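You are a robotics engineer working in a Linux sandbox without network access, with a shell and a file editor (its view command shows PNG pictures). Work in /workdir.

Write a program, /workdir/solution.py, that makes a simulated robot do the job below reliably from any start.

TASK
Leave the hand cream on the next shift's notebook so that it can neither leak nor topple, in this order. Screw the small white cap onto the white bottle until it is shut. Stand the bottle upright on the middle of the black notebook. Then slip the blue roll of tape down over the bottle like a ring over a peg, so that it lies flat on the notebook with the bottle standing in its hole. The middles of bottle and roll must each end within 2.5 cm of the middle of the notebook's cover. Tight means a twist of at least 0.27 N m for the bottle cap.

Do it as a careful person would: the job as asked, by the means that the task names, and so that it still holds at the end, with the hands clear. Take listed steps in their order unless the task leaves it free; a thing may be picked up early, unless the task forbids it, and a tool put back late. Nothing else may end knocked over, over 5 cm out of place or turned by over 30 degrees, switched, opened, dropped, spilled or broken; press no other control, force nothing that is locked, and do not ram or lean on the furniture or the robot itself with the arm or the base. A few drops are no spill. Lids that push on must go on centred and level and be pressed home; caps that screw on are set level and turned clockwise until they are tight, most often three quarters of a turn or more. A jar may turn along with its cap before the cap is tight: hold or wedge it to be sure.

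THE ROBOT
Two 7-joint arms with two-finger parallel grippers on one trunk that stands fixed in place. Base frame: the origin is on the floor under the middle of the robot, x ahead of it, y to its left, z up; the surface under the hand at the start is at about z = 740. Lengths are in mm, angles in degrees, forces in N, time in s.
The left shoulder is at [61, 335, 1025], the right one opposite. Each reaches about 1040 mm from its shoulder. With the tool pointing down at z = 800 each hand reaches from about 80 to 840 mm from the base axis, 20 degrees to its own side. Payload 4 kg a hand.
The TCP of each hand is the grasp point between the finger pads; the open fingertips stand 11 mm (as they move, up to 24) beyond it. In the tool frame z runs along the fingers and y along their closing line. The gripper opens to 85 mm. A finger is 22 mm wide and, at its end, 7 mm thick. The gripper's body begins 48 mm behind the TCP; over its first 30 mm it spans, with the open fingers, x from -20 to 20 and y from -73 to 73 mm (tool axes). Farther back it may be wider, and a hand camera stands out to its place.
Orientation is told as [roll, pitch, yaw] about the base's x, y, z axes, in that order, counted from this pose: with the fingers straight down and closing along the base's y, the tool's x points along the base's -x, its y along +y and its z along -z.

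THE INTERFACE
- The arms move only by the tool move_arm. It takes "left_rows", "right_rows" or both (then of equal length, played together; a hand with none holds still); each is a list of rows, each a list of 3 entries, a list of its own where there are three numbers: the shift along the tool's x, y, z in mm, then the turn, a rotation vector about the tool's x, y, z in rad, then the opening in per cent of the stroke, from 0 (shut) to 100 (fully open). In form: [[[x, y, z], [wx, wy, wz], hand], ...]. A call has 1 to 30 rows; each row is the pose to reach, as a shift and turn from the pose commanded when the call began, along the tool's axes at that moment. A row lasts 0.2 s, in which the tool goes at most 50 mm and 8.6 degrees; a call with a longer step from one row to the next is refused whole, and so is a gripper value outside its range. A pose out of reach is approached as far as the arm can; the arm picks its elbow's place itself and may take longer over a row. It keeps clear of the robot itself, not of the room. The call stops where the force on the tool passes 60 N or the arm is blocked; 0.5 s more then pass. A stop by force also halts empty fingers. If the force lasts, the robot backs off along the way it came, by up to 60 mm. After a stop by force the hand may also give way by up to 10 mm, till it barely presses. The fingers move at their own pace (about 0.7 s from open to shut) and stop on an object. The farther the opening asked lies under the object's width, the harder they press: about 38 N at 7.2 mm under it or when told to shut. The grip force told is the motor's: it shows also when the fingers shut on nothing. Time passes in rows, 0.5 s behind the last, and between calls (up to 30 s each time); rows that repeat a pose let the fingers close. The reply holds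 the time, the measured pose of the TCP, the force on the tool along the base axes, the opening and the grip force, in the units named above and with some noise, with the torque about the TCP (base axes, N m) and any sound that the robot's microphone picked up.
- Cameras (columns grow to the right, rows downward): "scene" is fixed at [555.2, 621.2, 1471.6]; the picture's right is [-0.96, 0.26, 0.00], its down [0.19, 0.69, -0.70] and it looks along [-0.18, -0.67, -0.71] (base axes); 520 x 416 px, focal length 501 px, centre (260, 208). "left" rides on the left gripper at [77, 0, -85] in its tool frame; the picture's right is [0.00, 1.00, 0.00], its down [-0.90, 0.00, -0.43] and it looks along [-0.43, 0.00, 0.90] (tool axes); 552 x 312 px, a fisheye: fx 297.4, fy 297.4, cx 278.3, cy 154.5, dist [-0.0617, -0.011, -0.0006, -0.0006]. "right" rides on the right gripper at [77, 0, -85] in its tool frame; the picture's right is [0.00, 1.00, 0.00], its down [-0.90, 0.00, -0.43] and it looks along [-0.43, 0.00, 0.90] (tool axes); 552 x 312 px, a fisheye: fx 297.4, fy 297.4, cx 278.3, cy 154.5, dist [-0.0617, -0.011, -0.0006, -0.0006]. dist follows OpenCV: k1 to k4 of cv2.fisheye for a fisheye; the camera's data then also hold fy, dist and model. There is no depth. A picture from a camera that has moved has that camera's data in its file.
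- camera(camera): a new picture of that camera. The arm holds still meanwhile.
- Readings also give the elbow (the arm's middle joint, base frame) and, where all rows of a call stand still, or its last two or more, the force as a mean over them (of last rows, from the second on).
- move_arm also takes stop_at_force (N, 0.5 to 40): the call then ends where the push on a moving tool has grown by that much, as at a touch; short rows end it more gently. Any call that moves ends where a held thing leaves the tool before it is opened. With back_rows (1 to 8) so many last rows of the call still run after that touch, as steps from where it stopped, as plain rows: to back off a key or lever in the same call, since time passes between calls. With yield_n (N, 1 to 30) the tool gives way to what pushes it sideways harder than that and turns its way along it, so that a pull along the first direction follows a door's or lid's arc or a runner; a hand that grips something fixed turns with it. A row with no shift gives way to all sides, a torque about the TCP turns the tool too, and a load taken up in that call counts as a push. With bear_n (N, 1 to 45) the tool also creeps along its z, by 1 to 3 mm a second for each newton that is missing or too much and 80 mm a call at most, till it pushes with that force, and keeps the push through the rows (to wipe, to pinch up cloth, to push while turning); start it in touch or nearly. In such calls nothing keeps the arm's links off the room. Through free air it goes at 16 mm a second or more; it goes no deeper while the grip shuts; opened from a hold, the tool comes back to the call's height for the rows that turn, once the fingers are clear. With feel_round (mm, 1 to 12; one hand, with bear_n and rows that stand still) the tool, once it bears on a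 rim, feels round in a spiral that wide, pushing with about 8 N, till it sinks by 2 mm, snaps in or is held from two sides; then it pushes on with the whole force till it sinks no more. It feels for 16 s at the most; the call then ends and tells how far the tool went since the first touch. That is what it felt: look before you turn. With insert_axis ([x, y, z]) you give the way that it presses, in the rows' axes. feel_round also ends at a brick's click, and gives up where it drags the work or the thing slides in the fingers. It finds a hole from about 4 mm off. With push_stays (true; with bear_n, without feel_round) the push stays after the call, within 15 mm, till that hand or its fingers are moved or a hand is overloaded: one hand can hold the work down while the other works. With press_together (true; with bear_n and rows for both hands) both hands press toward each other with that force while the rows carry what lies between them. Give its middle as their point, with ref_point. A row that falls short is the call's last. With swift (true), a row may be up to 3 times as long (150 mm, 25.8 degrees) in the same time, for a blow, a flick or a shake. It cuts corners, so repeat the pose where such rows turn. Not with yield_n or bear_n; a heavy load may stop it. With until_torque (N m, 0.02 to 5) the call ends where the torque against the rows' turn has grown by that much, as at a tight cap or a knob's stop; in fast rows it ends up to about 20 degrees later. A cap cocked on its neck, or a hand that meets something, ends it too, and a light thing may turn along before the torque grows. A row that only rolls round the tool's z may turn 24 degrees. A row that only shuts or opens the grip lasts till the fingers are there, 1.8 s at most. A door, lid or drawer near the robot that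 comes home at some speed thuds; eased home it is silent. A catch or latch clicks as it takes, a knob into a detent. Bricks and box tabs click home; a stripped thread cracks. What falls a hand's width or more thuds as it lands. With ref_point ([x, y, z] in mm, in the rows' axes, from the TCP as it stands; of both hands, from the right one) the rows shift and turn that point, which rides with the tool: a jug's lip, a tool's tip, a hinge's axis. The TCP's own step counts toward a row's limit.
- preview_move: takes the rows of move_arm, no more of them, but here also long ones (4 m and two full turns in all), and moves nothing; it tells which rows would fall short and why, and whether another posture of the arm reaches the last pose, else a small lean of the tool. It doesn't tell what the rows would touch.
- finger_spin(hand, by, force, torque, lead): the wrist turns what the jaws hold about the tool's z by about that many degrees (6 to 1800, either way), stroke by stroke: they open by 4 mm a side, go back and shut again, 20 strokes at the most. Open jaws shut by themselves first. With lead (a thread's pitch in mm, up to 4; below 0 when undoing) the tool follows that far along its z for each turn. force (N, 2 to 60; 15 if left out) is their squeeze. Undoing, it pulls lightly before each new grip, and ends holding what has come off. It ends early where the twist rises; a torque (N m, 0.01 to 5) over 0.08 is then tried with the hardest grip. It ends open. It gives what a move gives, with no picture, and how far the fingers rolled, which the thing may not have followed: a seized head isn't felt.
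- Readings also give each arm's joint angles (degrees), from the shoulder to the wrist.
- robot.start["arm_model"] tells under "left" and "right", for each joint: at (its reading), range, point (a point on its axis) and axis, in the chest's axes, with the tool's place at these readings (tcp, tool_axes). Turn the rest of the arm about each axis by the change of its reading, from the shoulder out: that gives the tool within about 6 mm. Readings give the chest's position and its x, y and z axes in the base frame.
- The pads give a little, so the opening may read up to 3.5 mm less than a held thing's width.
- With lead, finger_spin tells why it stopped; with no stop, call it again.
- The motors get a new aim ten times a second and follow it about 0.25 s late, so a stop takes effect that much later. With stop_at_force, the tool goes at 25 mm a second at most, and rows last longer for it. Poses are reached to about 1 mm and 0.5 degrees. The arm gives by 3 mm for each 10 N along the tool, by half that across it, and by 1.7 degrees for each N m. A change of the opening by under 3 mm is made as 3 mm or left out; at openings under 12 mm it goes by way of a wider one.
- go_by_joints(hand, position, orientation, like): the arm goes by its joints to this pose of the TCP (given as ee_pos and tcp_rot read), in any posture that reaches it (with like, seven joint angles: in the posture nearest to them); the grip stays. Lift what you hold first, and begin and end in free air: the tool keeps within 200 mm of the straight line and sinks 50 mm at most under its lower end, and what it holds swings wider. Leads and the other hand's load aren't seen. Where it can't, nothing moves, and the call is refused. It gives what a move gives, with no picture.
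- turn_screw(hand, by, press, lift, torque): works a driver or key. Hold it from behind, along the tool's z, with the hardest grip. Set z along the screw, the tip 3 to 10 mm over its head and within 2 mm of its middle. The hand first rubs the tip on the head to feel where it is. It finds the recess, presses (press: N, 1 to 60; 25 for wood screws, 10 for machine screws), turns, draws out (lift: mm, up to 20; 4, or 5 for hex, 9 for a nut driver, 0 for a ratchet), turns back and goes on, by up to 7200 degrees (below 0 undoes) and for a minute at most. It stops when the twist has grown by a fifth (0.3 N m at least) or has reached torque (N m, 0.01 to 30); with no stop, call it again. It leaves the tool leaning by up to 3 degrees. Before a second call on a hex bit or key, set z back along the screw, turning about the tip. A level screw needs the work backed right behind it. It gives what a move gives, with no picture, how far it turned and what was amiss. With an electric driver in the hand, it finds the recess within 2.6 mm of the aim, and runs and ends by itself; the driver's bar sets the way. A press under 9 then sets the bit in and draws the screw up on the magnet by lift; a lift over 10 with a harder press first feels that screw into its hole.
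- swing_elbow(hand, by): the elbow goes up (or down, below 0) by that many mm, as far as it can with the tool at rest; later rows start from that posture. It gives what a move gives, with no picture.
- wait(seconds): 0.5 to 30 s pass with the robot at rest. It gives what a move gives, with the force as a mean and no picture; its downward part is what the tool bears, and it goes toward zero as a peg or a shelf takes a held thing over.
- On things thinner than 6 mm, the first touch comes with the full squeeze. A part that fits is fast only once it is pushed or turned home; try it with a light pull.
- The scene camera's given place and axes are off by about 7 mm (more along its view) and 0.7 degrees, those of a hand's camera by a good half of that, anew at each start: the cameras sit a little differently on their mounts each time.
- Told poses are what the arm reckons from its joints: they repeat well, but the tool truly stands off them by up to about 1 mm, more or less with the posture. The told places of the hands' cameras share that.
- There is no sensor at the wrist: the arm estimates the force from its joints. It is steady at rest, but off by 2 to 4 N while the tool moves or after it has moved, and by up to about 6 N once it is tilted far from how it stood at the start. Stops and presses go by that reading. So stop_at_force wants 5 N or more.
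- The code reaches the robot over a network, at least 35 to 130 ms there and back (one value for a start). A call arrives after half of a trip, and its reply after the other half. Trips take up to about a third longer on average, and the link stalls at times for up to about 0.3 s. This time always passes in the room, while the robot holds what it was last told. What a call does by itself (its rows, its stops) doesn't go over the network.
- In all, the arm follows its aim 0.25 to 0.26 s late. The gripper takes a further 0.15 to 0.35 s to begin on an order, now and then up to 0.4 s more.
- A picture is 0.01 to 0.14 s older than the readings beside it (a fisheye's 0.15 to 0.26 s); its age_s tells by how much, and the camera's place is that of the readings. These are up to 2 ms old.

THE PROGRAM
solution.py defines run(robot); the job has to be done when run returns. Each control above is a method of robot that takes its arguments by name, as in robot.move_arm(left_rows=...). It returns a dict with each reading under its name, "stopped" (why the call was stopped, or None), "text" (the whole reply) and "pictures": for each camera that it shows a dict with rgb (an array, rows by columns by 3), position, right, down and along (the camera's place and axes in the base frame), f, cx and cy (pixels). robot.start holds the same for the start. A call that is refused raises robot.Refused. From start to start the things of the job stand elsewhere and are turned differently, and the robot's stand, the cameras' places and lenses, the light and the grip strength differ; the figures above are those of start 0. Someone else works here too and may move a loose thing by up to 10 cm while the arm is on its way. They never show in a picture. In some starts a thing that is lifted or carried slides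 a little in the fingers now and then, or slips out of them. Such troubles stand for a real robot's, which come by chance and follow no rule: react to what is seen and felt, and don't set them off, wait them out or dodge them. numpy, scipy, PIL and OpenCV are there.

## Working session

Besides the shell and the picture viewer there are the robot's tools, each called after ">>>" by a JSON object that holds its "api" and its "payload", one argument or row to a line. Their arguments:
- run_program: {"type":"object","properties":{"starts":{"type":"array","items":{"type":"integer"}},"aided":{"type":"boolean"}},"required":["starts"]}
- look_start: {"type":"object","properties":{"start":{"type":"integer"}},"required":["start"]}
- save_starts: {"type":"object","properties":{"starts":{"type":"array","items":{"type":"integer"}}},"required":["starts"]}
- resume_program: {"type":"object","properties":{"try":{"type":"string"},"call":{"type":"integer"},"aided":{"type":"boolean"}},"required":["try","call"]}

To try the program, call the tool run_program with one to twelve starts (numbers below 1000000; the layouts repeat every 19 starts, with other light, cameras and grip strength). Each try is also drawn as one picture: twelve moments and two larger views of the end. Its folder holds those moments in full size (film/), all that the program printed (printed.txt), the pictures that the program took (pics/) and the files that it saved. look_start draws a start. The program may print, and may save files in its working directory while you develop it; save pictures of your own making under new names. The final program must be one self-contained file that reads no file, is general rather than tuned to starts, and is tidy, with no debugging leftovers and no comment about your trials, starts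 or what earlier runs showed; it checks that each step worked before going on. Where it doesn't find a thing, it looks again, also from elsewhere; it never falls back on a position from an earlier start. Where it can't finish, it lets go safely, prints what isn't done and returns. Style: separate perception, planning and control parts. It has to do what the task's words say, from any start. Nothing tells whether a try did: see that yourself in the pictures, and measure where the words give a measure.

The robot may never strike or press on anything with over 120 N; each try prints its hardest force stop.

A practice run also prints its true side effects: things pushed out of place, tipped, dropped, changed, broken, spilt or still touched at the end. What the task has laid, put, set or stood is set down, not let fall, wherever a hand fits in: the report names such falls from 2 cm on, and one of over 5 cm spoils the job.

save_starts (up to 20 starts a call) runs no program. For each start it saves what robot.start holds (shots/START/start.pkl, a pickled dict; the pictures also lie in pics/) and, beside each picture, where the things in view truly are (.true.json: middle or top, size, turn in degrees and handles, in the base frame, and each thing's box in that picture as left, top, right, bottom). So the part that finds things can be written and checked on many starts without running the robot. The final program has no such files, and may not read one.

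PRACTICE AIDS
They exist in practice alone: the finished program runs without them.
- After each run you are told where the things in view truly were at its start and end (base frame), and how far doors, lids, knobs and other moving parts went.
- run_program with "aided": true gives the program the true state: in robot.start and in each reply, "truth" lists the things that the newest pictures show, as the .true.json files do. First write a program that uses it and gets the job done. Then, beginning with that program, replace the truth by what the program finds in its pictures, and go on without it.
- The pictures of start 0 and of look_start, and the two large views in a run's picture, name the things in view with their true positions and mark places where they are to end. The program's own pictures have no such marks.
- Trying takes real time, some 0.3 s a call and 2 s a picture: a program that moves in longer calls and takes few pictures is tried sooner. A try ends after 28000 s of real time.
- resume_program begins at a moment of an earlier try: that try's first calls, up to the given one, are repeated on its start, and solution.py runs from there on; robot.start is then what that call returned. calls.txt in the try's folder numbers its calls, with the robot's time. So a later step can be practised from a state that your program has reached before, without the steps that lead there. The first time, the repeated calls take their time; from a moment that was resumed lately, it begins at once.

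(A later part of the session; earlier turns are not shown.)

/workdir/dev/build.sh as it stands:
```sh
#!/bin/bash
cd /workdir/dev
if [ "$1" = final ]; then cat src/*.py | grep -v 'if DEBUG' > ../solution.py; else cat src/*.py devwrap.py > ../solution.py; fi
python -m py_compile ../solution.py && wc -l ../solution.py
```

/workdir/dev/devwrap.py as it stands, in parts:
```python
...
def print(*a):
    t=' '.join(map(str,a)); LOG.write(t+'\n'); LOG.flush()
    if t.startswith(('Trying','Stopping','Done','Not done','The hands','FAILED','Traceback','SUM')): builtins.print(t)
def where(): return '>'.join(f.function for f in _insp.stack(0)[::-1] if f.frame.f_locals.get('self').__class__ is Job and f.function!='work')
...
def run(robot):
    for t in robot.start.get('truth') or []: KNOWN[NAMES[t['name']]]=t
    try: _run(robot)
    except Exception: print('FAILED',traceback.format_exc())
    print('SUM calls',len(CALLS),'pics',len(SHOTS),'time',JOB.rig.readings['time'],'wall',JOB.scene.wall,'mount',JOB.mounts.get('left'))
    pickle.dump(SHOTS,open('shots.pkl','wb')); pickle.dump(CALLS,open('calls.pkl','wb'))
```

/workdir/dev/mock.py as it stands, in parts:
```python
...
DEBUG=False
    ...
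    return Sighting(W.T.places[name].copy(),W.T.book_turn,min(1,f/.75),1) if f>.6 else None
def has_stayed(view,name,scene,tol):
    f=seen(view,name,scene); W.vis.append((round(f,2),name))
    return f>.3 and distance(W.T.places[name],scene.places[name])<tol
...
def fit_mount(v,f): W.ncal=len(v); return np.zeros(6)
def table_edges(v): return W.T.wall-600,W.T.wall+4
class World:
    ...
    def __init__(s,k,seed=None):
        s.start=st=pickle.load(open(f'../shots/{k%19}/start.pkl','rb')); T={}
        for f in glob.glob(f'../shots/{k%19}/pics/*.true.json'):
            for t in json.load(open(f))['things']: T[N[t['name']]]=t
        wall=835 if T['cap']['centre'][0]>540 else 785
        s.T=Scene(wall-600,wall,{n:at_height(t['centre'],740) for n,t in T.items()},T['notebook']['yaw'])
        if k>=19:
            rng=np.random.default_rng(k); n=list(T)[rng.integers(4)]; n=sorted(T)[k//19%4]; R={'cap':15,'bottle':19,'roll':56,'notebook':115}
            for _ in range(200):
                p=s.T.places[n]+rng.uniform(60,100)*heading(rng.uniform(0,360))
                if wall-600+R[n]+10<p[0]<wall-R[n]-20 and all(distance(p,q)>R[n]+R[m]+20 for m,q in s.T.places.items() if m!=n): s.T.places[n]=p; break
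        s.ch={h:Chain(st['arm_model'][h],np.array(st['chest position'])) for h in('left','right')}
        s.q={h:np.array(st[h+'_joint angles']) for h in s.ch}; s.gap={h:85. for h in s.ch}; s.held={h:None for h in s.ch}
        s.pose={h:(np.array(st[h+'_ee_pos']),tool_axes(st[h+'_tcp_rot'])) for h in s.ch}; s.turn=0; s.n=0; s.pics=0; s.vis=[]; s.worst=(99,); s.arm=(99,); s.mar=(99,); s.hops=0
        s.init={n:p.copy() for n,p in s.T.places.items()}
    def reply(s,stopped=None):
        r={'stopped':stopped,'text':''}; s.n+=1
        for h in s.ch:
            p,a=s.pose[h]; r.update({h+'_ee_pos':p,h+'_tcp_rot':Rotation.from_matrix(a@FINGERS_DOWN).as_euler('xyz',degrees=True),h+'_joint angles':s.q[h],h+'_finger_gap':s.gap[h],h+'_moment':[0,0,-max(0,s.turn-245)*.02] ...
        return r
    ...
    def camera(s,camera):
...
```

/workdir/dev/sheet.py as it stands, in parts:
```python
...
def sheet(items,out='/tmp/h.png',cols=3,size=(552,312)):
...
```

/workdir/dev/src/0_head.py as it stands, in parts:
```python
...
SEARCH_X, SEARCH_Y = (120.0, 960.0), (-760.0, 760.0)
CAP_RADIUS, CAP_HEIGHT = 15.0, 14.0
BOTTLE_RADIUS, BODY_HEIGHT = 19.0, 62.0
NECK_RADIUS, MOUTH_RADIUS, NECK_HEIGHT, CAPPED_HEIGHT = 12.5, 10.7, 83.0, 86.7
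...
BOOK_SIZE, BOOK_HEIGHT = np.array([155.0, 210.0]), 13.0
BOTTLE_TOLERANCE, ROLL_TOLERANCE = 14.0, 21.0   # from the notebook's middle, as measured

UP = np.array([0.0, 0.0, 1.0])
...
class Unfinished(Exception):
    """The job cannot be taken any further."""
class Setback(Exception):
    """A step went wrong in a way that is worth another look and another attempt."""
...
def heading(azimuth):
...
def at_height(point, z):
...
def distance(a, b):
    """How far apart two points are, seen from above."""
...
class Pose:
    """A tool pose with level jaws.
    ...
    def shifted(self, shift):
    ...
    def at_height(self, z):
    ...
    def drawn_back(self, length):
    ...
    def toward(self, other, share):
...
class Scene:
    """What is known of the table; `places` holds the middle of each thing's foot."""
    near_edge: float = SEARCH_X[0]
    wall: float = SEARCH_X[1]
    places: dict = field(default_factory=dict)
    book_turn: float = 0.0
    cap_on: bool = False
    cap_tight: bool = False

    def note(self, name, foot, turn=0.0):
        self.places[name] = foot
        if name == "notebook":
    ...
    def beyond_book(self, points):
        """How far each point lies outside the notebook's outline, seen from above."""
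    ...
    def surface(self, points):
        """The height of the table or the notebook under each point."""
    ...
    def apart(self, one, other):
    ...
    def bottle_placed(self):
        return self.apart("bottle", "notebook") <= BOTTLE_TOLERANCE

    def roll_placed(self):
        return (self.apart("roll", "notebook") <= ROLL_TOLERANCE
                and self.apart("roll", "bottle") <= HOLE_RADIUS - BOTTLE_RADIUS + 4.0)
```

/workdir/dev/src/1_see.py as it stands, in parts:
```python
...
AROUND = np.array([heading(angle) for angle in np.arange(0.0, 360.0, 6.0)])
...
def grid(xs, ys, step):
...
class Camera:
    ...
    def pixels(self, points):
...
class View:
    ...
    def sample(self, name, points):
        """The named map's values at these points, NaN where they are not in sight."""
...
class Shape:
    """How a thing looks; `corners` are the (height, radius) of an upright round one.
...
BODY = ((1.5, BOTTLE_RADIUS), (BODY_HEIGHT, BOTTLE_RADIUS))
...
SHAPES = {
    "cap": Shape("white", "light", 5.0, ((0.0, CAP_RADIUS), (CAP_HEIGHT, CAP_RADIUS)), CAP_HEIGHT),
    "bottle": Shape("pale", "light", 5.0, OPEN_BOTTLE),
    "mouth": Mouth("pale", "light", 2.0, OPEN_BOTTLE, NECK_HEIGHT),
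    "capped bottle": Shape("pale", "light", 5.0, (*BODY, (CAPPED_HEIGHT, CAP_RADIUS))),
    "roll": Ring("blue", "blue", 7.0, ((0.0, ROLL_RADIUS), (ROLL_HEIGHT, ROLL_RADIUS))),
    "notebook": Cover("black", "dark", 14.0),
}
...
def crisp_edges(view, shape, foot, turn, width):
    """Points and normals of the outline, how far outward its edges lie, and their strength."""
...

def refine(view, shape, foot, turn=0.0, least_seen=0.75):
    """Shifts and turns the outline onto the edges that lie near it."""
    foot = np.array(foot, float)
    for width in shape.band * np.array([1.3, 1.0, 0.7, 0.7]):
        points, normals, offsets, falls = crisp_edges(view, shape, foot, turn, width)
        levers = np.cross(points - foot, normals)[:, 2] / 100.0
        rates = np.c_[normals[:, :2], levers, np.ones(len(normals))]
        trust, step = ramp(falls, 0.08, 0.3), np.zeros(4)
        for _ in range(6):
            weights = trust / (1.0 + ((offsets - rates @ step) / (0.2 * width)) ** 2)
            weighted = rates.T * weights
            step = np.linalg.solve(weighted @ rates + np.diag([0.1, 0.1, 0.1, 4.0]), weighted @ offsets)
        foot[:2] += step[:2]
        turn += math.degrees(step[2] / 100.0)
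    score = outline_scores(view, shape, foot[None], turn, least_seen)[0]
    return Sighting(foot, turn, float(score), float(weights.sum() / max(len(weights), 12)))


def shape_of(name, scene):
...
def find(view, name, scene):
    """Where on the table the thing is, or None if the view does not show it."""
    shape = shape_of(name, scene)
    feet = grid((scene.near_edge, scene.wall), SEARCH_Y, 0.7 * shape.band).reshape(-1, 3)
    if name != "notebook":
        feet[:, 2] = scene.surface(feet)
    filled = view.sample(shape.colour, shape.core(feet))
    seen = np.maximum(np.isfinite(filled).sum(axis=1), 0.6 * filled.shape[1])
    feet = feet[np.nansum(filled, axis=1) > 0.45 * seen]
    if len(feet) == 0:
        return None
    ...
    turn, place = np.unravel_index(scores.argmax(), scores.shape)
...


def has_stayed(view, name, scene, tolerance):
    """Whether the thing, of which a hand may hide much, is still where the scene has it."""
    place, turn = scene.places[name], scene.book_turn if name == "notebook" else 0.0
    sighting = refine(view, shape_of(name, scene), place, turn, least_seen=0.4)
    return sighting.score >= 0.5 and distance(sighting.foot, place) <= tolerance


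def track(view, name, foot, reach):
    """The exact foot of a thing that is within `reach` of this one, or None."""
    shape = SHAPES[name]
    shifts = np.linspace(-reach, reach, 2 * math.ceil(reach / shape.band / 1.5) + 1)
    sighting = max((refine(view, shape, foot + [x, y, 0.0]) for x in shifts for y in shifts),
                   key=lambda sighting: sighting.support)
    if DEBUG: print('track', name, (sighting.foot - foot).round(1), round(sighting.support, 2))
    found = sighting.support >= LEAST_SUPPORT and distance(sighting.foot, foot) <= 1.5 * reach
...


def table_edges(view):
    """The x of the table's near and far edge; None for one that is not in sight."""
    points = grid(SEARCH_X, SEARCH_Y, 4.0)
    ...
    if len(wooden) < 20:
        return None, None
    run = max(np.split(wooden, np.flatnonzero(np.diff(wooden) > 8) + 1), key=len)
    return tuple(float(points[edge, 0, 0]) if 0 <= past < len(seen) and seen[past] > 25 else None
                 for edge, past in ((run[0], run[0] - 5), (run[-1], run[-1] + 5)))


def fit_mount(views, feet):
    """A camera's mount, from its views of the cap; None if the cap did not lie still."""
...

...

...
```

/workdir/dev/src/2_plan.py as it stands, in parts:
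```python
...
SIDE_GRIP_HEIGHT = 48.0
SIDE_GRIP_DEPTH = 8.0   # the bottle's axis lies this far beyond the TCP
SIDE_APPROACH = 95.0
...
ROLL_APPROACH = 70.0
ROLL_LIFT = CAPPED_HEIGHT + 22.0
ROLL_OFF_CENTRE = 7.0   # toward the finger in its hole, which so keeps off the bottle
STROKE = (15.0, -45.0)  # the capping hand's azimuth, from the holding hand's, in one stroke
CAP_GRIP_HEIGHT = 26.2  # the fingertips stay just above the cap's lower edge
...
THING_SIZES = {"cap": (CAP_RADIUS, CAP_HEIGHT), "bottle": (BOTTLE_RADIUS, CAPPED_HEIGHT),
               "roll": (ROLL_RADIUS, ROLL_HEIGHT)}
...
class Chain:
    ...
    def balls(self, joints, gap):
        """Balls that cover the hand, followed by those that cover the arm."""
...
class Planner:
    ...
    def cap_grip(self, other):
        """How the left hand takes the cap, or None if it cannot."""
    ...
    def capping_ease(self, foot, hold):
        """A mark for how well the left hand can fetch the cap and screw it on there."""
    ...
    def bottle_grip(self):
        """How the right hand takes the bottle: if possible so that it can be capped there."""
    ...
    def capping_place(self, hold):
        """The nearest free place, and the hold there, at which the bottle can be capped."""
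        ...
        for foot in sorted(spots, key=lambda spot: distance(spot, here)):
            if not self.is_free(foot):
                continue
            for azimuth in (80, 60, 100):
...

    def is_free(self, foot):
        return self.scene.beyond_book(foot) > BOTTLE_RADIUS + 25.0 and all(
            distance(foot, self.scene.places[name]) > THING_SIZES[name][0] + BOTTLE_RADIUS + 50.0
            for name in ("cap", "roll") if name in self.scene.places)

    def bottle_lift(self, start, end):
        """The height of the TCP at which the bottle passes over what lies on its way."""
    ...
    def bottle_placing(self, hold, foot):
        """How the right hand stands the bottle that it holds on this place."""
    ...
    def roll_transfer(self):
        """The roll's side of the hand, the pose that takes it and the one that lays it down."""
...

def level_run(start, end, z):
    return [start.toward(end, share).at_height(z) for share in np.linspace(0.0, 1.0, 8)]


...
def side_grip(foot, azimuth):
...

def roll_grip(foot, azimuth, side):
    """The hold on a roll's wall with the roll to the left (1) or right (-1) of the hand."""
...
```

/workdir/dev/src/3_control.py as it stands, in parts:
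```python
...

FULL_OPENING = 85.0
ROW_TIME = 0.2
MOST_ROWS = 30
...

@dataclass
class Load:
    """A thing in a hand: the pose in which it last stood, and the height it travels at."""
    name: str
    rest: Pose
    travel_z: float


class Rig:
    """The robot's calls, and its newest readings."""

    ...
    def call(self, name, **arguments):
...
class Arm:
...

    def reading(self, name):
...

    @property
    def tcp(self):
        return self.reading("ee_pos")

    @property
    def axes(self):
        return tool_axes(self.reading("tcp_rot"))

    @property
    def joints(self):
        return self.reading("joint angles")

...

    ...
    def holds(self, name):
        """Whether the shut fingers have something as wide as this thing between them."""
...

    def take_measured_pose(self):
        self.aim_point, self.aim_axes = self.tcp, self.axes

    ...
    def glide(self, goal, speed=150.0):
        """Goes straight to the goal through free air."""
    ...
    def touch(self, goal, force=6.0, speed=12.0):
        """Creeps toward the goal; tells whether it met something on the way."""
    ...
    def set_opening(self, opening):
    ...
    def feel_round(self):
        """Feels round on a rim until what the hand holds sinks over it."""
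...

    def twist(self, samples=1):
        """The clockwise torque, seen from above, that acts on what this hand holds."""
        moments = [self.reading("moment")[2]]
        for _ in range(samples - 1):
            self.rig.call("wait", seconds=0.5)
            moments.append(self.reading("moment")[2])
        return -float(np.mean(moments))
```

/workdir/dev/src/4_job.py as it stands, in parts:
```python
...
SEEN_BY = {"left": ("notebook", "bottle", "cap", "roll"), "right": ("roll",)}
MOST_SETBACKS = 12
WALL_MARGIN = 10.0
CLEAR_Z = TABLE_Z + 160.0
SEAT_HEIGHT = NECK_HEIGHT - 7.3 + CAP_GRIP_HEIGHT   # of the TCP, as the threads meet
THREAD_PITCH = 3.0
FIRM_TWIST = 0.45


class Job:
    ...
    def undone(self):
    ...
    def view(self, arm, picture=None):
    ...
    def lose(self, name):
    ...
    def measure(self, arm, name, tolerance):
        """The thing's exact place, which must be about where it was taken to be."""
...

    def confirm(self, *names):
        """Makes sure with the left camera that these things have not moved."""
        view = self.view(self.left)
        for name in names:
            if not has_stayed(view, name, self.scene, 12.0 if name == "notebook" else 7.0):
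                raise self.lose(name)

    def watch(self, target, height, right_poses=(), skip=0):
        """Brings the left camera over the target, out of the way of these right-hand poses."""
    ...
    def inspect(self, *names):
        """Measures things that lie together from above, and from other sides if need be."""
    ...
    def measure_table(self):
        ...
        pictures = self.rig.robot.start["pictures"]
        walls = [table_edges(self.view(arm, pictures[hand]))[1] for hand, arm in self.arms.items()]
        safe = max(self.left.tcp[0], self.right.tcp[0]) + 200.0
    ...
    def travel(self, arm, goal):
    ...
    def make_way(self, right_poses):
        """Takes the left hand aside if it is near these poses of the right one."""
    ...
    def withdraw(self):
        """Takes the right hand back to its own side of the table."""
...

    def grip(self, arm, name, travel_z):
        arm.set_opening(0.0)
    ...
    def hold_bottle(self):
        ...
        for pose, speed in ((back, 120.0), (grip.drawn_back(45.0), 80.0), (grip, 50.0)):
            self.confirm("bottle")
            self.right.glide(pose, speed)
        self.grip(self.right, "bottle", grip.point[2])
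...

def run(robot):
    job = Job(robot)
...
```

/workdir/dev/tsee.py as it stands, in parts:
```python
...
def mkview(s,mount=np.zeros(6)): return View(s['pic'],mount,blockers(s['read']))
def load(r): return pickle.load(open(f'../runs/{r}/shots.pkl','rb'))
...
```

```bash
cd /workdir/dev; cat tsee.py | head -60; for r in 19 21 22 23 24 26 27 28; do grep -c 'shut_bottle>carry_bottle' ../runs/008_start$r/log.txt; done | tr '\n' ' '; grep -h 'track \(cap\|mouth\)' ../runs/008_start2[1234]/log.txt | tr '\n' ';' | cut -c1-900
```

```text
import pickle,json,glob,time,sys
DEBUG=False
exec(open('src/0_head.py').read()+open('src/1_see.py').read()+open('src/2_plan.py').read())
np.set_printoptions(precision=1,suppress=True,linewidth=200)
runs=['006_start17','007_start1','007_start6','007_start7','007_start11','007_start18']
st=pickle.load(open('../shots/0/start.pkl','rb'))
CH={h:Chain(st['arm_model'][h],np.array(st['chest position'])) for h in('left','right')}
def blockers(r): return np.concatenate([CH[h].balls(np.array(r[h+'_joint angles']),r[h+'_finger_gap']) for h in CH])
def mkview(s,mount=np.zeros(6)): return View(s['pic'],mount,blockers(s['read']))
def load(r): return pickle.load(open(f'../runs/{r}/shots.pkl','rb'))
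def true_scene(T):
    return Scene(185,835,{n:at_height(t['centre'],t['foot_top_z'][0]) for n,t in T.items()},T['notebook']['yaw'],T['cap']['centre'][2]>800)
if __name__=='__main__':
  R={}
  for r in runs:
    S=load(r); cal=[s for s in S if s['tag']=='calib']; vs=[mkview(s) for s in cal]
    m=fit_mount(vs,[find(v,'cap',Scene()).foot for v in vs])
    for s in S:
        v=mkview(s,m if s['hand']=='left' else np.zeros(6)); T=s['truth']; sc=true_scene(T); tag=s['tag']
        def rec(k,x): R.setdefault(k,[]).append(x)
        for n in ('cap','bottle','notebook','roll'):
            if n=='cap' and sc.cap_on or s['hand']=='right' and n!='roll' or tag in('cap_over','roll_over','roll_low'): continue
            f=find(v,n,sc)
            if f:
                e=distance(f.foot,T[n]['centre']); rec('find '+n,e); rec('supp '+n,f.support); rec('score '+n,f.score)
                if e>9 and tag not in('carry_l','roll_over_l'): print(r,tag,n,round(e),round(f.score,2))
        if tag in('bottle_pre','bottle_near','bottle_held','roll_over_l'): rec('stay bottle '+tag,refine(v,shape_of('bottle',sc),sc.places['bottle'],0,.4).score)
        if tag in('carry_l','roll_over_l'): rec('stay book '+tag,refine(v,SHAPES['notebook'],sc.places['notebook'],sc.book_turn,.4).score)
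        for t,n,k,reach in(('mouth','mouth','bottle',6),('cap_held','cap','cap',6),('cap_over','cap','cap',6),('capped_top','cap','cap',6),('roll_held','roll','roll',14),('roll_over','roll','roll',14)):
            if tag==t:
                DEBUG=True; print(r[4:],t,end=' '); track(v,n,sc.places[k],reach); DEBUG=False
  for k,x in R.items(): print(k,len(x),np.round(np.percentile(x,[0,50,90,100]),2).tolist() if len(x)>12 else np.round(x,2).tolist())
2 0 0 0 0 2 0 0 track cap [-0.   0.7  0. ] 0.95;track cap [ 1.3 -1.3  0. ] 0.95;track cap [ 1.8 -1.   0. ] 0.96;track mouth [0.1 0.5 0. ] 0.59;track cap [0.6 0.9 0. ] 0.9;track cap [0.2 0.6 0. ] 0.98;track cap [3.9 1.9 0. ] 0.98;track cap [ 7.  -0.9  0. ] 0.96;track mouth [-0.8  0.1  0. ] 0.8;track mouth [-0.8 -0.4  0. ] 0.75;track cap [ 0.8 -2.4  0. ] 0.75;track cap [0.3 0.6 0. ] 0.95;track cap [-0.6 -3.   0. ] 0.94;track cap [-0.8 -2.3  0. ] 0.92;track mouth [-1.   1.1  0. ] 0.76;track cap [-2.   1.2  0. ] 0.91;track cap [-0.3 -0.2  0. ] 0.99;track cap [-1.4  0.9  0. ] 0.98;track cap [-0.8  3.   0. ] 0.98;track mouth [-0.4  0.3  0. ] 0.78;track cap [-0.9 -0.8  0. ] 0.83;
```

```bash
cd /workdir/dev; cp -r src src_v1; python - <<'E'
import re
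p='src/1_see.py'; s=open(p).read()
s=s.replace('''    "capped bottle": Shape("pale", "light", 5.0, (*BODY, (CAPPED_HEIGHT, CAP_RADIUS))),
''','''    "capped bottle": Shape("pale", "light", 5.0, (*BODY, (CAPPED_HEIGHT, CAP_RADIUS))),
    "lid": Shape("white", "light", 3.5, ((CAPPED_HEIGHT, CAP_RADIUS),), CAPPED_HEIGHT),
''')
s=s.replace('''def refine(view, shape, foot, turn=0.0, least_seen=0.75):
    """Shifts and turns the outline onto the edges that lie near it."""
    foot = np.array(foot, float)
    for width in shape.band * np.array([1.3, 1.0, 0.7, 0.7]):
        points, normals, offsets, falls = crisp_edges(view, shape, foot, turn, width)
        levers = np.cross(points - foot, normals)[:, 2] / 100.0
        rates = np.c_[normals[:, :2], levers, np.ones(len(normals))]
''','''def refine(view, shape, foot, turn=0.0, least_seen=0.75, ranging=False):
    """Shifts and turns the outline onto the edges that lie near it.

    With `ranging`, the size of a round top also tells how far off it is.
    """
    foot = np.array(foot, float)
    for width in shape.band * np.array([1.3, 1.0, 0.7, 0.7]):
        points, normals, offsets, falls = crisp_edges(view, shape, foot, turn, width)
        levers = np.cross(points - foot, normals)[:, 2] / 100.0
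        sizes = ((points - foot) * normals).sum(axis=1) / 10.0 if ranging else np.ones(len(normals))
        rates = np.c_[normals[:, :2], levers, sizes]
''')
s=s.replace('''        turn += math.degrees(step[2] / 100.0)
''','''        turn += math.degrees(step[2] / 100.0)
        if ranging:
            foot += (view.camera.eye - foot - shape.crisp_from * UP) * step[3] / (10.0 + step[3])
''')
s=s.replace('''def track(view, name, foot, reach):
    """The exact foot of a thing that is within `reach` of this one, or None."""
    shape = SHAPES[name]
    shifts = np.linspace(-reach, reach, 2 * math.ceil(reach / shape.band / 1.5) + 1)
    sighting = max((refine(view, shape, foot + [x, y, 0.0]) for x in shifts for y in shifts),
                   key=lambda sighting: sighting.support)
''','''def top_of(name, scene):
    """The name of the shape by which a thing is tracked from close by."""
    return ("lid" if scene.cap_on else "mouth") if name == "bottle" else name


def track(view, name, foot, reach, ranging=False):
    """The exact foot of a thing that is within `reach` of this one, or None."""
    shape = SHAPES[name]
    shifts = np.linspace(-reach, reach, 2 * math.ceil(reach / shape.band / 1.5) + 1)
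    sighting = max((refine(view, shape, foot + [x, y, 0.0], ranging=ranging) for x in shifts for y in shifts),
                   key=lambda sighting: sighting.support)
''')
s=s.replace('''def fit_mount(views, feet):''','''def shifted_mount(view, name, foot):
    """A camera's mount, from one close view of a thing whose foot is known; or None."""
    seen = track(view, name, foot, 15.0, ranging=True)
    return None if seen is None else np.r_[(foot - seen) @ view.camera.axes, np.zeros(3)]


def fit_mount(views, feet):''')
open(p,'w').write(s)
E
cat > t1.py <<'E'
from tsee import *
import tsee
tsee.DEBUG=True
S=load('006_start17')
for i,n in((11,'mouth'),(19,'lid'),(22,'lid'),(24,'lid')):
    s=S[i]; t=s['truth']['bottle']; foot=at_height(t['centre'],t['foot_top_z'][0]); t0=time.time()
    print(s['tag'],foot,shifted_mount(mkview(s),n,foot),round(time.time()-t0,1))
m=shifted_mount(mkview(S[11]),'mouth',at_height(S[11]['truth']['bottle']['centre'],740))
for i in(26,27,28,29,31,32):
    s=S[i]; t=s['truth']['roll']; foot=at_height(t['centre'],t['foot_top_z'][0]); print(s['tag'],end=' ')
    track(mkview(s),'roll',foot,14); track(mkview(s,m),'roll',foot,14)
    t=s['truth']['bottle']; foot=at_height(t['centre'],t['foot_top_z'][0])
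    if i>28: track(mkview(s,m),'lid',foot,8)
E
export OMP_NUM_THREADS=1 OPENBLAS_NUM_THREADS=1; python t1.py
```

```text
track mouth [ 2.4  5.  -2.1] 0.8
bottle_held_r [555. 148. 740.] [-1.5  2.6 -5.2  0.   0.   0. ] 1.1
track lid [ 2.3  7.4 -4.7] 0.98
tight_r [556. 148. 740.] [-1.   2.4 -8.6  0.   0.   0. ] 0.2
track lid [ 3.4  6.4 -4.1] 0.87
carry_r [650. -18. 770.] [-1.   2.5 -7.9  0.   0.   0. ] 0.2
track lid [ 2.5  9.6 -5.3] 0.79
stood_r [651. -17. 753.] [  1.    3.7 -10.6   0.    0.    0. ] 0.2
track mouth [ 2.4  5.  -2.1] 0.8
roll_hover track roll [0.2 3.8 0. ] 0.93
track roll [-1.5  0.3  0. ] 0.93
roll_near track roll [0.3 2.8 0. ] 0.91
track roll [-0.7  0.5  0. ] 0.92
roll_held track roll [0.2 2.9 0. ] 0.91
track roll [-0.4 -0.1  0. ] 0.96
roll_over track roll [2.9 6.6 0. ] 0.83
track roll [3.8 3.9 0. ] 0.77
track lid [-1.4 -0.3  0. ] 0.67
roll_low track roll [3.2 6.9 0. ] 0.63
track roll [3.3 5.6 0. ] 0.48
track lid [-0.2  0.5  0. ] 0.79
roll_down track roll [-0.2  3.5  0. ] 0.68
track roll [-0.2  0.2  0. ] 0.71
track lid [0.5 1.  0. ] 0.74
```

```bash
cd /workdir/dev; cat > t1.py <<'E'
from tsee import *
import tsee
from sheet import sheet
items=[]
for r in(19,21,22,23,24,26,27):
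    S=load(f'008_start{r}'); m=None
    for s in [s for s in S if 'roll_in_hand' in s['tag']][:2]:
        t=s['truth']['roll']; foot=at_height(t['centre'],t['foot_top_z'][0]); tsee.DEBUG=False
        if m is None: m=shifted_mount(mkview(s),'roll',foot); print(r,m)
        tsee.DEBUG=True; print('   tilt',t['tilt'],end=' '); v=mkview(s,m); track(v,'roll',foot,6)
        if foot[2]>800:
            t=s['truth']['bottle']; foot=at_height(t['centre'],t['foot_top_z'][0]); print('        ',end=''); track(v,'lid',foot,7)
            im=s['pic']['rgb'].copy(); P,N,o,f=crisp_edges(v,SHAPES['lid'],foot,0,3)
            for u in v.camera.pixels(P): cv2.circle(im,tuple(int(x) for x in u),1,(255,0,0),-1)
            items.append((im,str(r)))
sheet(items)
E
export OMP_NUM_THREADS=1 OPENBLAS_NUM_THREADS=1; python t1.py
```

```text
19 [ 0.6 -0.7  0.6  0.   0.   0. ]
   tilt 1 track roll [-0. -0.  0.] 0.95
   tilt 1 track roll [-0.9 -0.2  0. ] 0.95
        track lid [-0.9  0.7  0. ] 0.5
21 [-1.7 -1.  -5.7  0.   0.   0. ]
   tilt 0 track roll [ 0.  -0.1  0. ] 0.96
   tilt 0 track roll [0.3 0.4 0. ] 0.95
        track lid [0.3 0.9 0. ] 0.41
22 [-0.6 -1.   0.8  0.   0.   0. ]
   tilt 0 track roll [0.  0.1 0. ] 0.95
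   tilt 1 track roll [-1.2  2.   0. ] 0.98
        track lid [-0.2  2.2  0. ] 0.68
23 [ 1.5  1.3 -3.2  0.   0.   0. ]
   tilt 0 track roll [0. 0. 0.] 0.99
   tilt 1 track roll [ 0.5 -0.3  0. ] 0.96
        track lid [-0.8 -0.6  0. ] 0.69
24 [2.5 2.  6.3 0.  0.  0. ]
   tilt 0 track roll [ 0. -0.  0.] 0.98
   tilt 4 track roll [-3.5  3.3  0. ] 0.77
        track lid [-0.7  0.6  0. ] 0.73
26 [ 2.3  0.  -0.9  0.   0.   0. ]
   tilt 0 track roll [-0.  0.  0.] 0.94
   tilt 0 track roll [-0.2  1.1  0. ] 0.95
        track lid [-0.9  1.2  0. ] 0.68
27 [ 3.9 -1.  12.   0.   0.   0. ]
   tilt 0 track roll [-0.  0.  0.] 0.86
   tilt 0 track roll [-0.4 -0.5  0. ] 0.89
```

View /tmp/h.png

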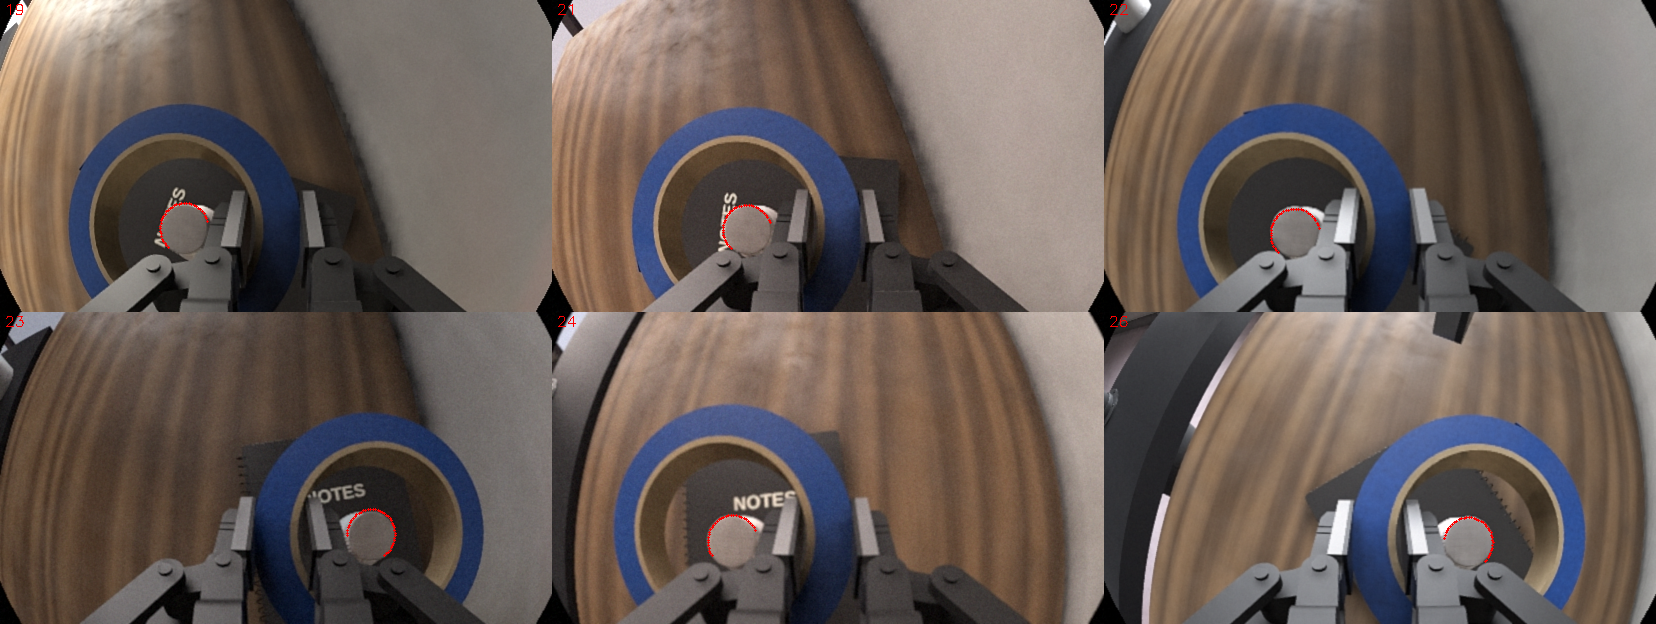

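```bash
cd /workdir/dev; python - <<'E'
def sub(p,pairs):
    s=open(p).read()
    for a,b in pairs:
        assert s.count(a)==1,(p,a[:60],s.count(a))
        s=s.replace(a,b)
    open(p,'w').write(s)
sub('src/0_head.py',[
('''BOTTLE_TOLERANCE, ROLL_TOLERANCE = 14.0, 21.0   # from the notebook's middle, as measured
''','''FIRST_TOLERANCE, LAST_TOLERANCE = 9.0, 20.0   # from the notebook's middle, as measured
'''),
('''        return self.apart("bottle", "notebook") <= BOTTLE_TOLERANCE
''','''        return self.apart("bottle", "notebook") <= (LAST_TOLERANCE if self.roll_placed() else FIRST_TOLERANCE)
'''),
('<= ROLL_TOLERANCE','<= LAST_TOLERANCE'),
('''    near_edge: float = SEARCH_X[0]
''',''),
])
sub('src/1_see.py',[
('"lid": Shape("white", "light", 3.5,','"lid": Shape("pale", "light", 3.5,'),
('grid((scene.near_edge, scene.wall)','grid((SEARCH_X[0], scene.wall)'),
('''def table_edges(view):
    """The x of the table's near and far edge; None for one that is not in sight."""''','''def shows_lid(view, foot):
    """Whether the capped bottle's top, even in shade, is where this foot would put it."""
    pale = view.sample("pale", foot + CAPPED_HEIGHT * UP + 0.5 * CAP_RADIUS * AROUND)
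    if DEBUG: print('lid', np.isfinite(pale).mean().round(2), np.nanmean(pale).round(2))
    return np.nansum(pale) > 0.7 * max(np.isfinite(pale).sum(), 0.3 * len(pale))


def find_wall(view):
    """The x of the table's far edge, or None if it is not in sight."""'''),
('''        return None, None
    run = max(np.split(wooden, np.flatnonzero(np.diff(wooden) > 8) + 1), key=len)
    return tuple(float(points[edge, 0, 0]) if 0 <= past < len(seen) and seen[past] > 25 else None
                 for edge, past in ((run[0], run[0] - 5), (run[-1], run[-1] + 5)))
''','''        return None
    edge = max(np.split(wooden, np.flatnonzero(np.diff(wooden) > 8) + 1), key=len)[-1]
    return float(points[edge, 0, 0]) if edge + 5 < len(seen) and seen[edge + 5] > 25 else None
'''),
])
sub('src/2_plan.py',[
('''    def is_free(self, foot):
        return self.scene.beyond_book(foot) > BOTTLE_RADIUS + 25.0 and all(
            distance(foot, self.scene.places[name]) > THING_SIZES[name][0] + BOTTLE_RADIUS + 50.0
            for name in ("cap", "roll") if name in self.scene.places)
''','''    def bottle_room(self, foot):
        """How far a bottle standing there is from the notebook's edge, the cap and the roll."""
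        gaps = [distance(foot, self.scene.places[name]) - THING_SIZES[name][0] - 25.0
                for name in ("cap", "roll") if name in self.scene.places]
        return min([abs(self.scene.beyond_book(foot)), *gaps]) - BOTTLE_RADIUS
'''),
('''            if not self.is_free(foot):
''','''            if self.bottle_room(foot) < 25.0 or self.scene.beyond_book(foot) < 0.0:
'''),
('''def level_run(start, end, z):
    return [start.toward(end, share).at_height(z) for share in np.linspace(0.0, 1.0, 8)]
''','''def level_run(start, end, z, count=8):
    return [start.toward(end, share).at_height(z) for share in np.linspace(0.0, 1.0, count)]
'''),
('''def roll_grip(foot, azimuth, side):''','''def foot_in(hold):
    """The foot of the bottle that a side grip holds."""
    return hold.drawn_back(-SIDE_GRIP_DEPTH).point - SIDE_GRIP_HEIGHT * UP


def roll_grip(foot, azimuth, side):'''),
])
sub('src/3_control.py',[
('''@dataclass
class Load:
    """A thing in a hand: the pose in which it last stood, and the height it travels at."""
    name: str
    rest: Pose
    travel_z: float
''','''@dataclass
class Load:
    """A thing in a hand."""
    name: str
    rest: Pose              # the hand's pose in which it can be put back
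    refuge: Pose            # the same for the nearest place, should it slide
    foot: np.ndarray        # from the TCP, along the tool's axes
    travel_z: float = 0.0
    has_slid: bool = False
'''),
('''    def take_measured_pose(self):''','''    @property
    def load_foot(self):
        return self.tcp + self.axes @ self.load.foot

    @property
    def twist(self):
        """The torque on the tool about the vertical."""
        return float(self.reading("moment")[2])

    def take_measured_pose(self):'''),
('''
    def twist(self, samples=1):
        """The clockwise torque, seen from above, that acts on what this hand holds."""
        moments = [self.reading("moment")[2]]
        for _ in range(samples - 1):
            self.rig.call("wait", seconds=0.5)
            moments.append(self.reading("moment")[2])
        return -float(np.mean(moments))
''',''),
])
s=open('src/4_job.py').read()
a=s.index('    def grip(self, arm, name, travel_z):'); b=s.index('def run(robot):')
s=s[:a]+'''    def grip(self, arm, name):
        arm.set_opening(0.0)
        if not arm.holds(name):
            raise self.lose(name)
        arm.load = Load(name, arm.pose, arm.pose, (self.scene.places[name] - arm.tcp) @ arm.axes)

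    def load_seen(self, arm, reach):
        """Where the hand's camera sees the foot of what the hand holds, or None."""
        return track(self.view(arm), top_of(arm.load.name, self.scene), arm.load_foot, reach)

    def check_hold(self, arm):
        """Makes sure, by feel and by sight, that the load still lies as it was picked up."""
        load = arm.load
        if load.has_slid:
            return
        seen = self.load_seen(arm, SLIDE_TOLERANCE[load.name]) if arm.holds(load.name) else None
        if seen is None or distance(seen, arm.load_foot) > SLIDE_TOLERANCE[load.name]:
            load.rest, load.has_slid = load.refuge, True
            raise Setback(f"the {load.name} has slid in the fingers")

    def lift(self, arm, z):
        """Notes how the load lies in the fingers, and raises the hand to this height."""
        load, seen = arm.load, self.load_seen(arm, 6.0)
        if seen is None:
            raise Setback(f"the {load.name} does not lie in the fingers as it should")
        load.foot, load.travel_z = (seen - arm.tcp) @ arm.axes, z
        self.carry(arm, arm.pose)

    def carry(self, arm, goal):
        """Takes the load to its travelling height and over the goal."""
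        load, z = arm.load, arm.load.travel_z
        if arm is self.right:
            self.make_way(level_run(arm.pose, goal, z))
        if abs(arm.pose.point[2] - z) > 1.0:
            arm.glide(arm.pose.at_height(z), 60.0)
            self.check_hold(arm)
        way = distance(arm.pose.point, goal.point)
        if way < 1.0:
            return
        stages = math.ceil(way / BOTTLE_STAGE) if load.name == "bottle" else 1
        for pose in level_run(arm.pose, goal, z, stages + 1)[1:]:
            if arm is self.left:
                self.travel(arm, pose)
            else:
                arm.glide(pose, 90.0)
            under = foot_in(pose)
            if load.name == "bottle" and self.planner.bottle_room(under) > 8.0:
                load.refuge = side_grip(at_height(under, self.scene.surface(under)), pose.azimuth)
            self.check_hold(arm)

    def set_down(self, arm, rest):
        """Lowers the load until it is felt to stand."""
        name = arm.load.name
        if arm.touch(rest.shifted(10.0 * UP), speed=25.0):
            if arm.holds(name) and arm.tcp[2] > rest.point[2] + 20.0 and not arm.load.has_slid:
                raise Setback(f"the {name} met something on its way down")
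        elif not arm.touch(rest.shifted(-12.0 * UP)) and not arm.load.has_slid:
            raise Setback(f"the {name} found nothing to stand on")
        arm.load.rest = arm.load.refuge = arm.pose
        if not arm.holds(name) and not arm.load.has_slid:
            arm.load.has_slid = True
            raise Setback(f"the {name} has slid in the fingers")

    def release(self, arm):
        """Opens the hand, draws it back along its fingers and raises it."""
        if arm.opening == 0.0:
            arm.set_opening(arm.gap + (7.0 if arm.load and arm.load.name == "roll" else 25.0))
        arm.load = None
        rise = max(self.scene.surface(arm.tcp) + 82.0 - arm.tcp[2], 0.0)
        back = arm.pose.drawn_back(rise / math.sin(math.radians(arm.pose.dip)))
        clear = back.at_height(max(back.point[2], CLEAR_Z))
        if arm is self.right:
            self.make_way([back, clear])
        arm.glide(back, 50.0)
        arm.glide(clear)
        if arm is self.left:
            arm.set_opening(FULL_OPENING)

    def let_go(self):
        """Puts down whatever the hands hold, and takes them clear of the table."""
        for arm in self.arms.values():
            load = arm.load
            if load and arm.gap > EMPTY_GAP and np.linalg.norm(arm.tcp - load.rest.point) > 4.0:
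                if distance(arm.tcp, load.rest.point) > 4.0:
                    self.carry(arm, load.rest)
                self.set_down(arm, load.rest)
            if load and (load.has_slid or arm.gap <= EMPTY_GAP):
                self.lose(load.name)
            self.release(arm)

    # Shutting the bottle

    def hold_bottle(self):
        """The right hand takes the bottle from the side while the left camera watches."""
        self.withdraw()
        self.inspect("bottle")
        foot, grip = self.scene.places["bottle"], self.planner.bottle_grip()
        back = grip.drawn_back(SIDE_APPROACH)
        hover = back.shifted(60.0 * UP)
        self.watch(foot + 40.0 * UP, 250.0, [hover, grip])
        self.travel(self.right, hover)
        self.right.set_opening(FULL_OPENING)
        for pose, speed in ((back, 120.0), (grip.drawn_back(45.0), 80.0), (grip, 50.0)):
            self.confirm("bottle")
            self.right.glide(pose, speed)
        self.grip(self.right, "bottle")
        if "right" not in self.mounts:
            mount = shifted_mount(self.view(self.right), top_of("bottle", self.scene), foot)
            if mount is None:
                raise self.lose("bottle")
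            self.mounts["right"] = mount

    def shut_bottle(self):
        self.hold_bottle()
        if self.planner.capping_ease(self.scene.places["bottle"], self.right.pose) < 0.0:
            foot, hold = self.planner.capping_place(self.right.pose)
            self.lift(self.right, self.planner.bottle_lift(self.scene.places["bottle"], foot))
            self.carry(self.right, hold)
            self.set_down(self.right, hold)
            self.scene.note("bottle", foot)
        seat = self.find_seat()
        if not self.scene.cap_on:
            self.fetch_cap()
            self.seat_cap(seat)
        self.screw_cap(seat)

    def find_seat(self):
        """The left hand's pose on the held bottle's axis, at the start of a stroke."""
        foot, azimuth = self.scene.places["bottle"], self.right.pose.azimuth
        self.travel(self.left, Pose(foot + (NECK_HEIGHT + 65.0) * UP, azimuth))
        axis = track(self.view(self.left), top_of("bottle", self.scene), foot, 8.0)
        if axis is None:
            raise self.lose("bottle")
        self.scene.note("bottle", axis)
        return Pose(axis + SEAT_HEIGHT * UP, azimuth + STROKE[0])

    def fetch_cap(self):
        left, grip = self.left, self.planner.cap_grip(self.right.balls())
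        if grip is None:
            raise Setback("the left hand cannot take the cap where it lies")
        self.travel(left, grip.shifted(CAP_LIFT * UP))
        left.set_opening(52.0)
        for tolerance, rise in ((20.0, 35.0), (6.0, 22.0)):
            grip = replace(grip, point=self.measure(left, "cap", tolerance) + CAP_GRIP_HEIGHT * UP)
            left.glide(grip.shifted(rise * UP), 100.0)
        if left.touch(grip, force=8.0, speed=25.0) and left.tcp[2] > grip.point[2] + 3.0:
            raise self.lose("cap")
        self.grip(left, "cap")
        self.lift(left, grip.point[2] + CAP_LIFT)

    def seat_cap(self, seat):
        """Sets the cap level on the neck, allowing for where it lies in the fingers."""
        left, ahead = self.left, heading(seat.azimuth)
        self.carry(left, seat)
        aim = seat.shifted(((left.tcp - left.load_foot) @ ahead) * ahead)
        left.glide(aim.shifted(16.0 * UP), 50.0)
        touched = left.touch(aim.shifted(-7.0 * UP), force=7.0)
        if touched and left.tcp[2] > seat.point[2] + 4.0:
            left.feel_round()
        if not touched or not left.holds("cap") or left.tcp[2] > seat.point[2] + 4.0:
            raise Setback("the cap did not go over the neck")
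        left.set_opening(38.0)
        left.load, self.scene.cap_on = None, True
        del self.scene.places["cap"]

    def screw_cap(self, seat):
        """Turns the cap stroke by stroke until the two hands feel a firm twist between them."""
        left, right, turned, twists = self.left, self.right, 0.0, [0.0]

        def pose(stroke):
            return seat.turned(-stroke).shifted(-turned / 360.0 * THREAD_PITCH * UP)

        while turned < 720.0:
            left.set_opening(38.0)
            left.glide(pose(0.0), 60.0)
            idle, stroke = (left.twist - right.twist) / 2.0, 0.0
            left.set_opening(0.0)
            if not left.holds("cap"):
                self.scene.cap_on = False
                raise self.lose("cap")
            while stroke < STROKE[0] - STROKE[1]:
                step = 5.0 if twists[-1] > 0.2 else 15.0
                stroke, turned = stroke + step, turned + step
                left.glide(pose(stroke))
                twists.append((left.twist - right.twist) / 2.0 - idle)
                if DEBUG: print("twist", turned, round(twists[-1], 2))
                if is_tight(twists):
                    self.scene.cap_tight = True
                    self.release(left)
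                    return
        raise Unfinished("the cap does not come tight")

    # Standing it on the notebook, and ringing it

    def stand_bottle(self):
        right = self.right
        if right.load is None:
            self.hold_bottle()
        middle = self.scene.places["notebook"] + BOOK_HEIGHT * UP
        self.lift(right, self.planner.bottle_lift(self.scene.places["bottle"], middle))
        for _ in range(3):
            hold = self.planner.bottle_placing(right.pose, middle)
            self.carry(right, hold)
            self.watch(middle + 30.0 * UP, 260.0, [hold.drawn_back(SIDE_APPROACH).at_height(CLEAR_Z)])
            aimed, middle = middle, self.measure(self.left, "notebook", math.inf) + BOOK_HEIGHT * UP
            if distance(aimed, middle) < 20.0:
                break
        hold = side_grip(middle, hold.azimuth)
        self.carry(right, hold)
        self.set_down(right, hold)
        self.scene.note("bottle", middle)
        self.release(right)
        self.withdraw()
        self.inspect("notebook", "bottle")
        if not self.scene.bottle_placed():
            raise Setback("the bottle is off the middle of the notebook")

    def fetch_roll(self, side, take):
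        """Takes the roll by its wall."""
        right = self.right
        self.travel(right, take.shifted(120.0 * UP))
        right.set_opening(45.0)
        for tolerance, standoff in ((20.0, ROLL_APPROACH), (8.0, 50.0)):
            take = roll_grip(self.measure(right, "roll", tolerance), take.azimuth, side)
            right.glide(take.drawn_back(standoff), 100.0)
        if right.touch(take, force=8.0, speed=25.0) and right.tcp[2] > take.point[2] + 4.0:
            raise self.lose("roll")
        self.grip(right, "roll")

    def ring_bottle(self):
        right, foot = self.right, self.scene.places["bottle"]
        side, take, lay = self.planner.roll_transfer()
        lay = lay.shifted(-side * ROLL_OFF_CENTRE * heading(lay.azimuth + 90.0))
        z = lay.point[2] + ROLL_LIFT
        self.make_way([*level_run(take, lay, z), take, lay])
        self.fetch_roll(side, take)
        self.lift(right, z)
        self.carry(right, lay)
        if not shows_lid(self.view(right), foot):
            raise self.lose("bottle")
        self.set_down(right, lay)
        self.scene.note("roll", foot)
        self.release(right)
        self.withdraw()
        self.inspect("notebook", "bottle", "roll")
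        if self.undone():
            raise Setback(" and ".join(self.undone()))


def is_tight(twists):
    """Single readings are rough, so it takes a high one or a run of fairly high ones."""
    return twists[-1] >= FIRM_TWIST or np.sum(twists[-8:]) >= 8 * LASTING_TWIST


'''+s[b:]
s=s.replace('''FIRM_TWIST = 0.45
''','''FIRM_TWIST, LASTING_TWIST = 0.48, 0.35
CAP_LIFT = 110.0
BOTTLE_STAGE = 15.0     # so short that a bottle that slides down is not dragged over
SLIDE_TOLERANCE = {"cap": 2.0, "bottle": 3.0, "roll": 7.0}
''').replace('MOST_SETBACKS = 12','MOST_SETBACKS = 20')
s=s.replace('walls = [table_edges(self.view(arm, pictures[hand]))[1] for','walls = [find_wall(self.view(arm, pictures[hand])) for')
s=s.replace('''    def confirm(self, *names):
        """Makes sure with the left camera that these things have not moved."""
        view = self.view(self.left)
        for name in names:
            if not has_stayed(view, name, self.scene, 12.0 if name == "notebook" else 7.0):
                raise self.lose(name)

''','')
s=s.replace('''            self.confirm("bottle")
''','''            if not bottle_has_stayed(self.view(self.left), self.scene):
                raise self.lose("bottle")
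''')
open('src/4_job.py','w').write(s)
sub('src/1_see.py',[('''def has_stayed(view, name, scene, tolerance):
    """Whether the thing, of which a hand may hide much, is still where the scene has it."""
    place, turn = scene.places[name], scene.book_turn if name == "notebook" else 0.0
    sighting = refine(view, shape_of(name, scene), place, turn, least_seen=0.4)
    return sighting.score >= 0.5 and distance(sighting.foot, place) <= tolerance
''','''def bottle_has_stayed(view, scene):
    """Whether the bottle, of which a hand may hide much, is still where the scene has it."""
    place = scene.places["bottle"]
    sighting = refine(view, shape_of("bottle", scene), place, least_seen=0.4)
    return sighting.score >= 0.5 and distance(sighting.foot, place) <= 7.0
''')])
sub('src/3_control.py',[('FULL_OPENING = 85.0\n','FULL_OPENING, EMPTY_GAP = 85.0, 8.0\n')])
sub('mock.py',[('''def has_stayed(view,name,scene,tol):
''','''def shows_lid(v,f): return True
def shifted_mount(*a): return np.zeros(6)
def bottle_has_stayed(view,scene,name='bottle',tol=7):
'''),('def table_edges(v): return W.T.wall-600,W.T.wall+4','def find_wall(v): return W.T.wall+4'),('Scene(wall-600,wall,','Scene(wall,'),
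("[0,0,-max(0,s.turn-245)*.02]","[0,0,(1 if h=='left' else -1)*max(0,s.turn-245)*.02]")])
sub('tsee.py',[('Scene(185,835,','Scene(835,')])
E
cat > t1.py <<'E'
from tsee import *
import tsee
for r in(19,21,22,23,24,26):
    S=load(f'008_start{r}'); m=None
    for s in [s for s in S if 'roll_in_hand' in s['tag']][:2]:
        t=s['truth']['roll']; foot=at_height(t['centre'],t['foot_top_z'][0]); tsee.DEBUG=False
        if m is None: m=shifted_mount(mkview(s),'roll',foot)
        v=mkview(s,m)
        if foot[2]>800:
            t=s['truth']['bottle']; foot=at_height(t['centre'],t['foot_top_z'][0])
            print(r,[round(np.mean([shows_lid(v,foot+d*heading(a)) for a in range(0,360,30)]),2) for d in (0,4,7,10,14,20,30)],end=' '); tsee.DEBUG=True; shows_lid(v,foot)
E
export OMP_NUM_THREADS=1 OPENBLAS_NUM_THREADS=1; python t1.py; time python mock.py 0 38
```

```text
19 [np.float64(1.0), np.float64(1.0), np.float64(1.0), np.float64(1.0), np.float64(0.42), np.float64(0.0), np.float64(0.0)] lid 0.9 0.98
21 [np.float64(1.0), np.float64(1.0), np.float64(1.0), np.float64(1.0), np.float64(0.33), np.float64(0.08), np.float64(0.0)] lid 0.85 0.86
22 [np.float64(1.0), np.float64(1.0), np.float64(1.0), np.float64(0.92), np.float64(0.33), np.float64(0.25), np.float64(0.08)] lid 0.82 1.0
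23 [np.float64(1.0), np.float64(1.0), np.float64(1.0), np.float64(0.5), np.float64(0.33), np.float64(0.08), np.float64(0.0)] lid 1.0 0.91
24 [np.float64(1.0), np.float64(1.0), np.float64(1.0), np.float64(0.92), np.float64(0.33), np.float64(0.0), np.float64(0.0)] lid 0.7 0.97
26 [np.float64(1.0), np.float64(1.0), np.float64(1.0), np.float64(0.83), np.float64(0.33), np.float64(0.08), np.float64(0.0)] lid 0.8 1.0
bad 0 of 38
real	0m37.803s
user	1m10.159s
sys	0m0.263s
```

```bash
cd /workdir/dev; python - <<'E'
def sub(p,pairs):
    s=open(p).read()
    for a,b in pairs:
        assert s.count(a)==1,(p,a[:60],s.count(a))
        s=s.replace(a,b)
    open(p,'w').write(s)
sub('src/3_control.py',[('    travel_z: float = 0.0\n','    travel_z: float\n')])
sub('src/4_job.py',[('''        arm.load = Load(name, arm.pose, arm.pose, (self.scene.places[name] - arm.tcp) @ arm.axes)
''','''        foot = (self.scene.places[name] - arm.tcp) @ arm.axes
        arm.load = Load(name, arm.pose, arm.pose, foot, arm.pose.point[2])
''')])
sub('src/1_see.py',[('np.nansum(pale) > 0.7 *','np.nansum(pale) > 0.6 *')])
sub('devwrap.py',[("'mount',JOB.mounts.get('left'))","'mount',JOB.mounts.get('left'),JOB.mounts.get('right'))"),
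("    if t.startswith(('Trying','Stopping','Done','Not done','The hands','FAILED','Traceback','SUM')): builtins.print(t)","    if t.startswith(('Trying','Stopping','Done','Not done','The hands','FAILED','Traceback','SUM')): builtins.print(t[:110] if t.startswith('Trying') else t)")])
E
./build.sh
```

```text
1497 ../solution.py
```

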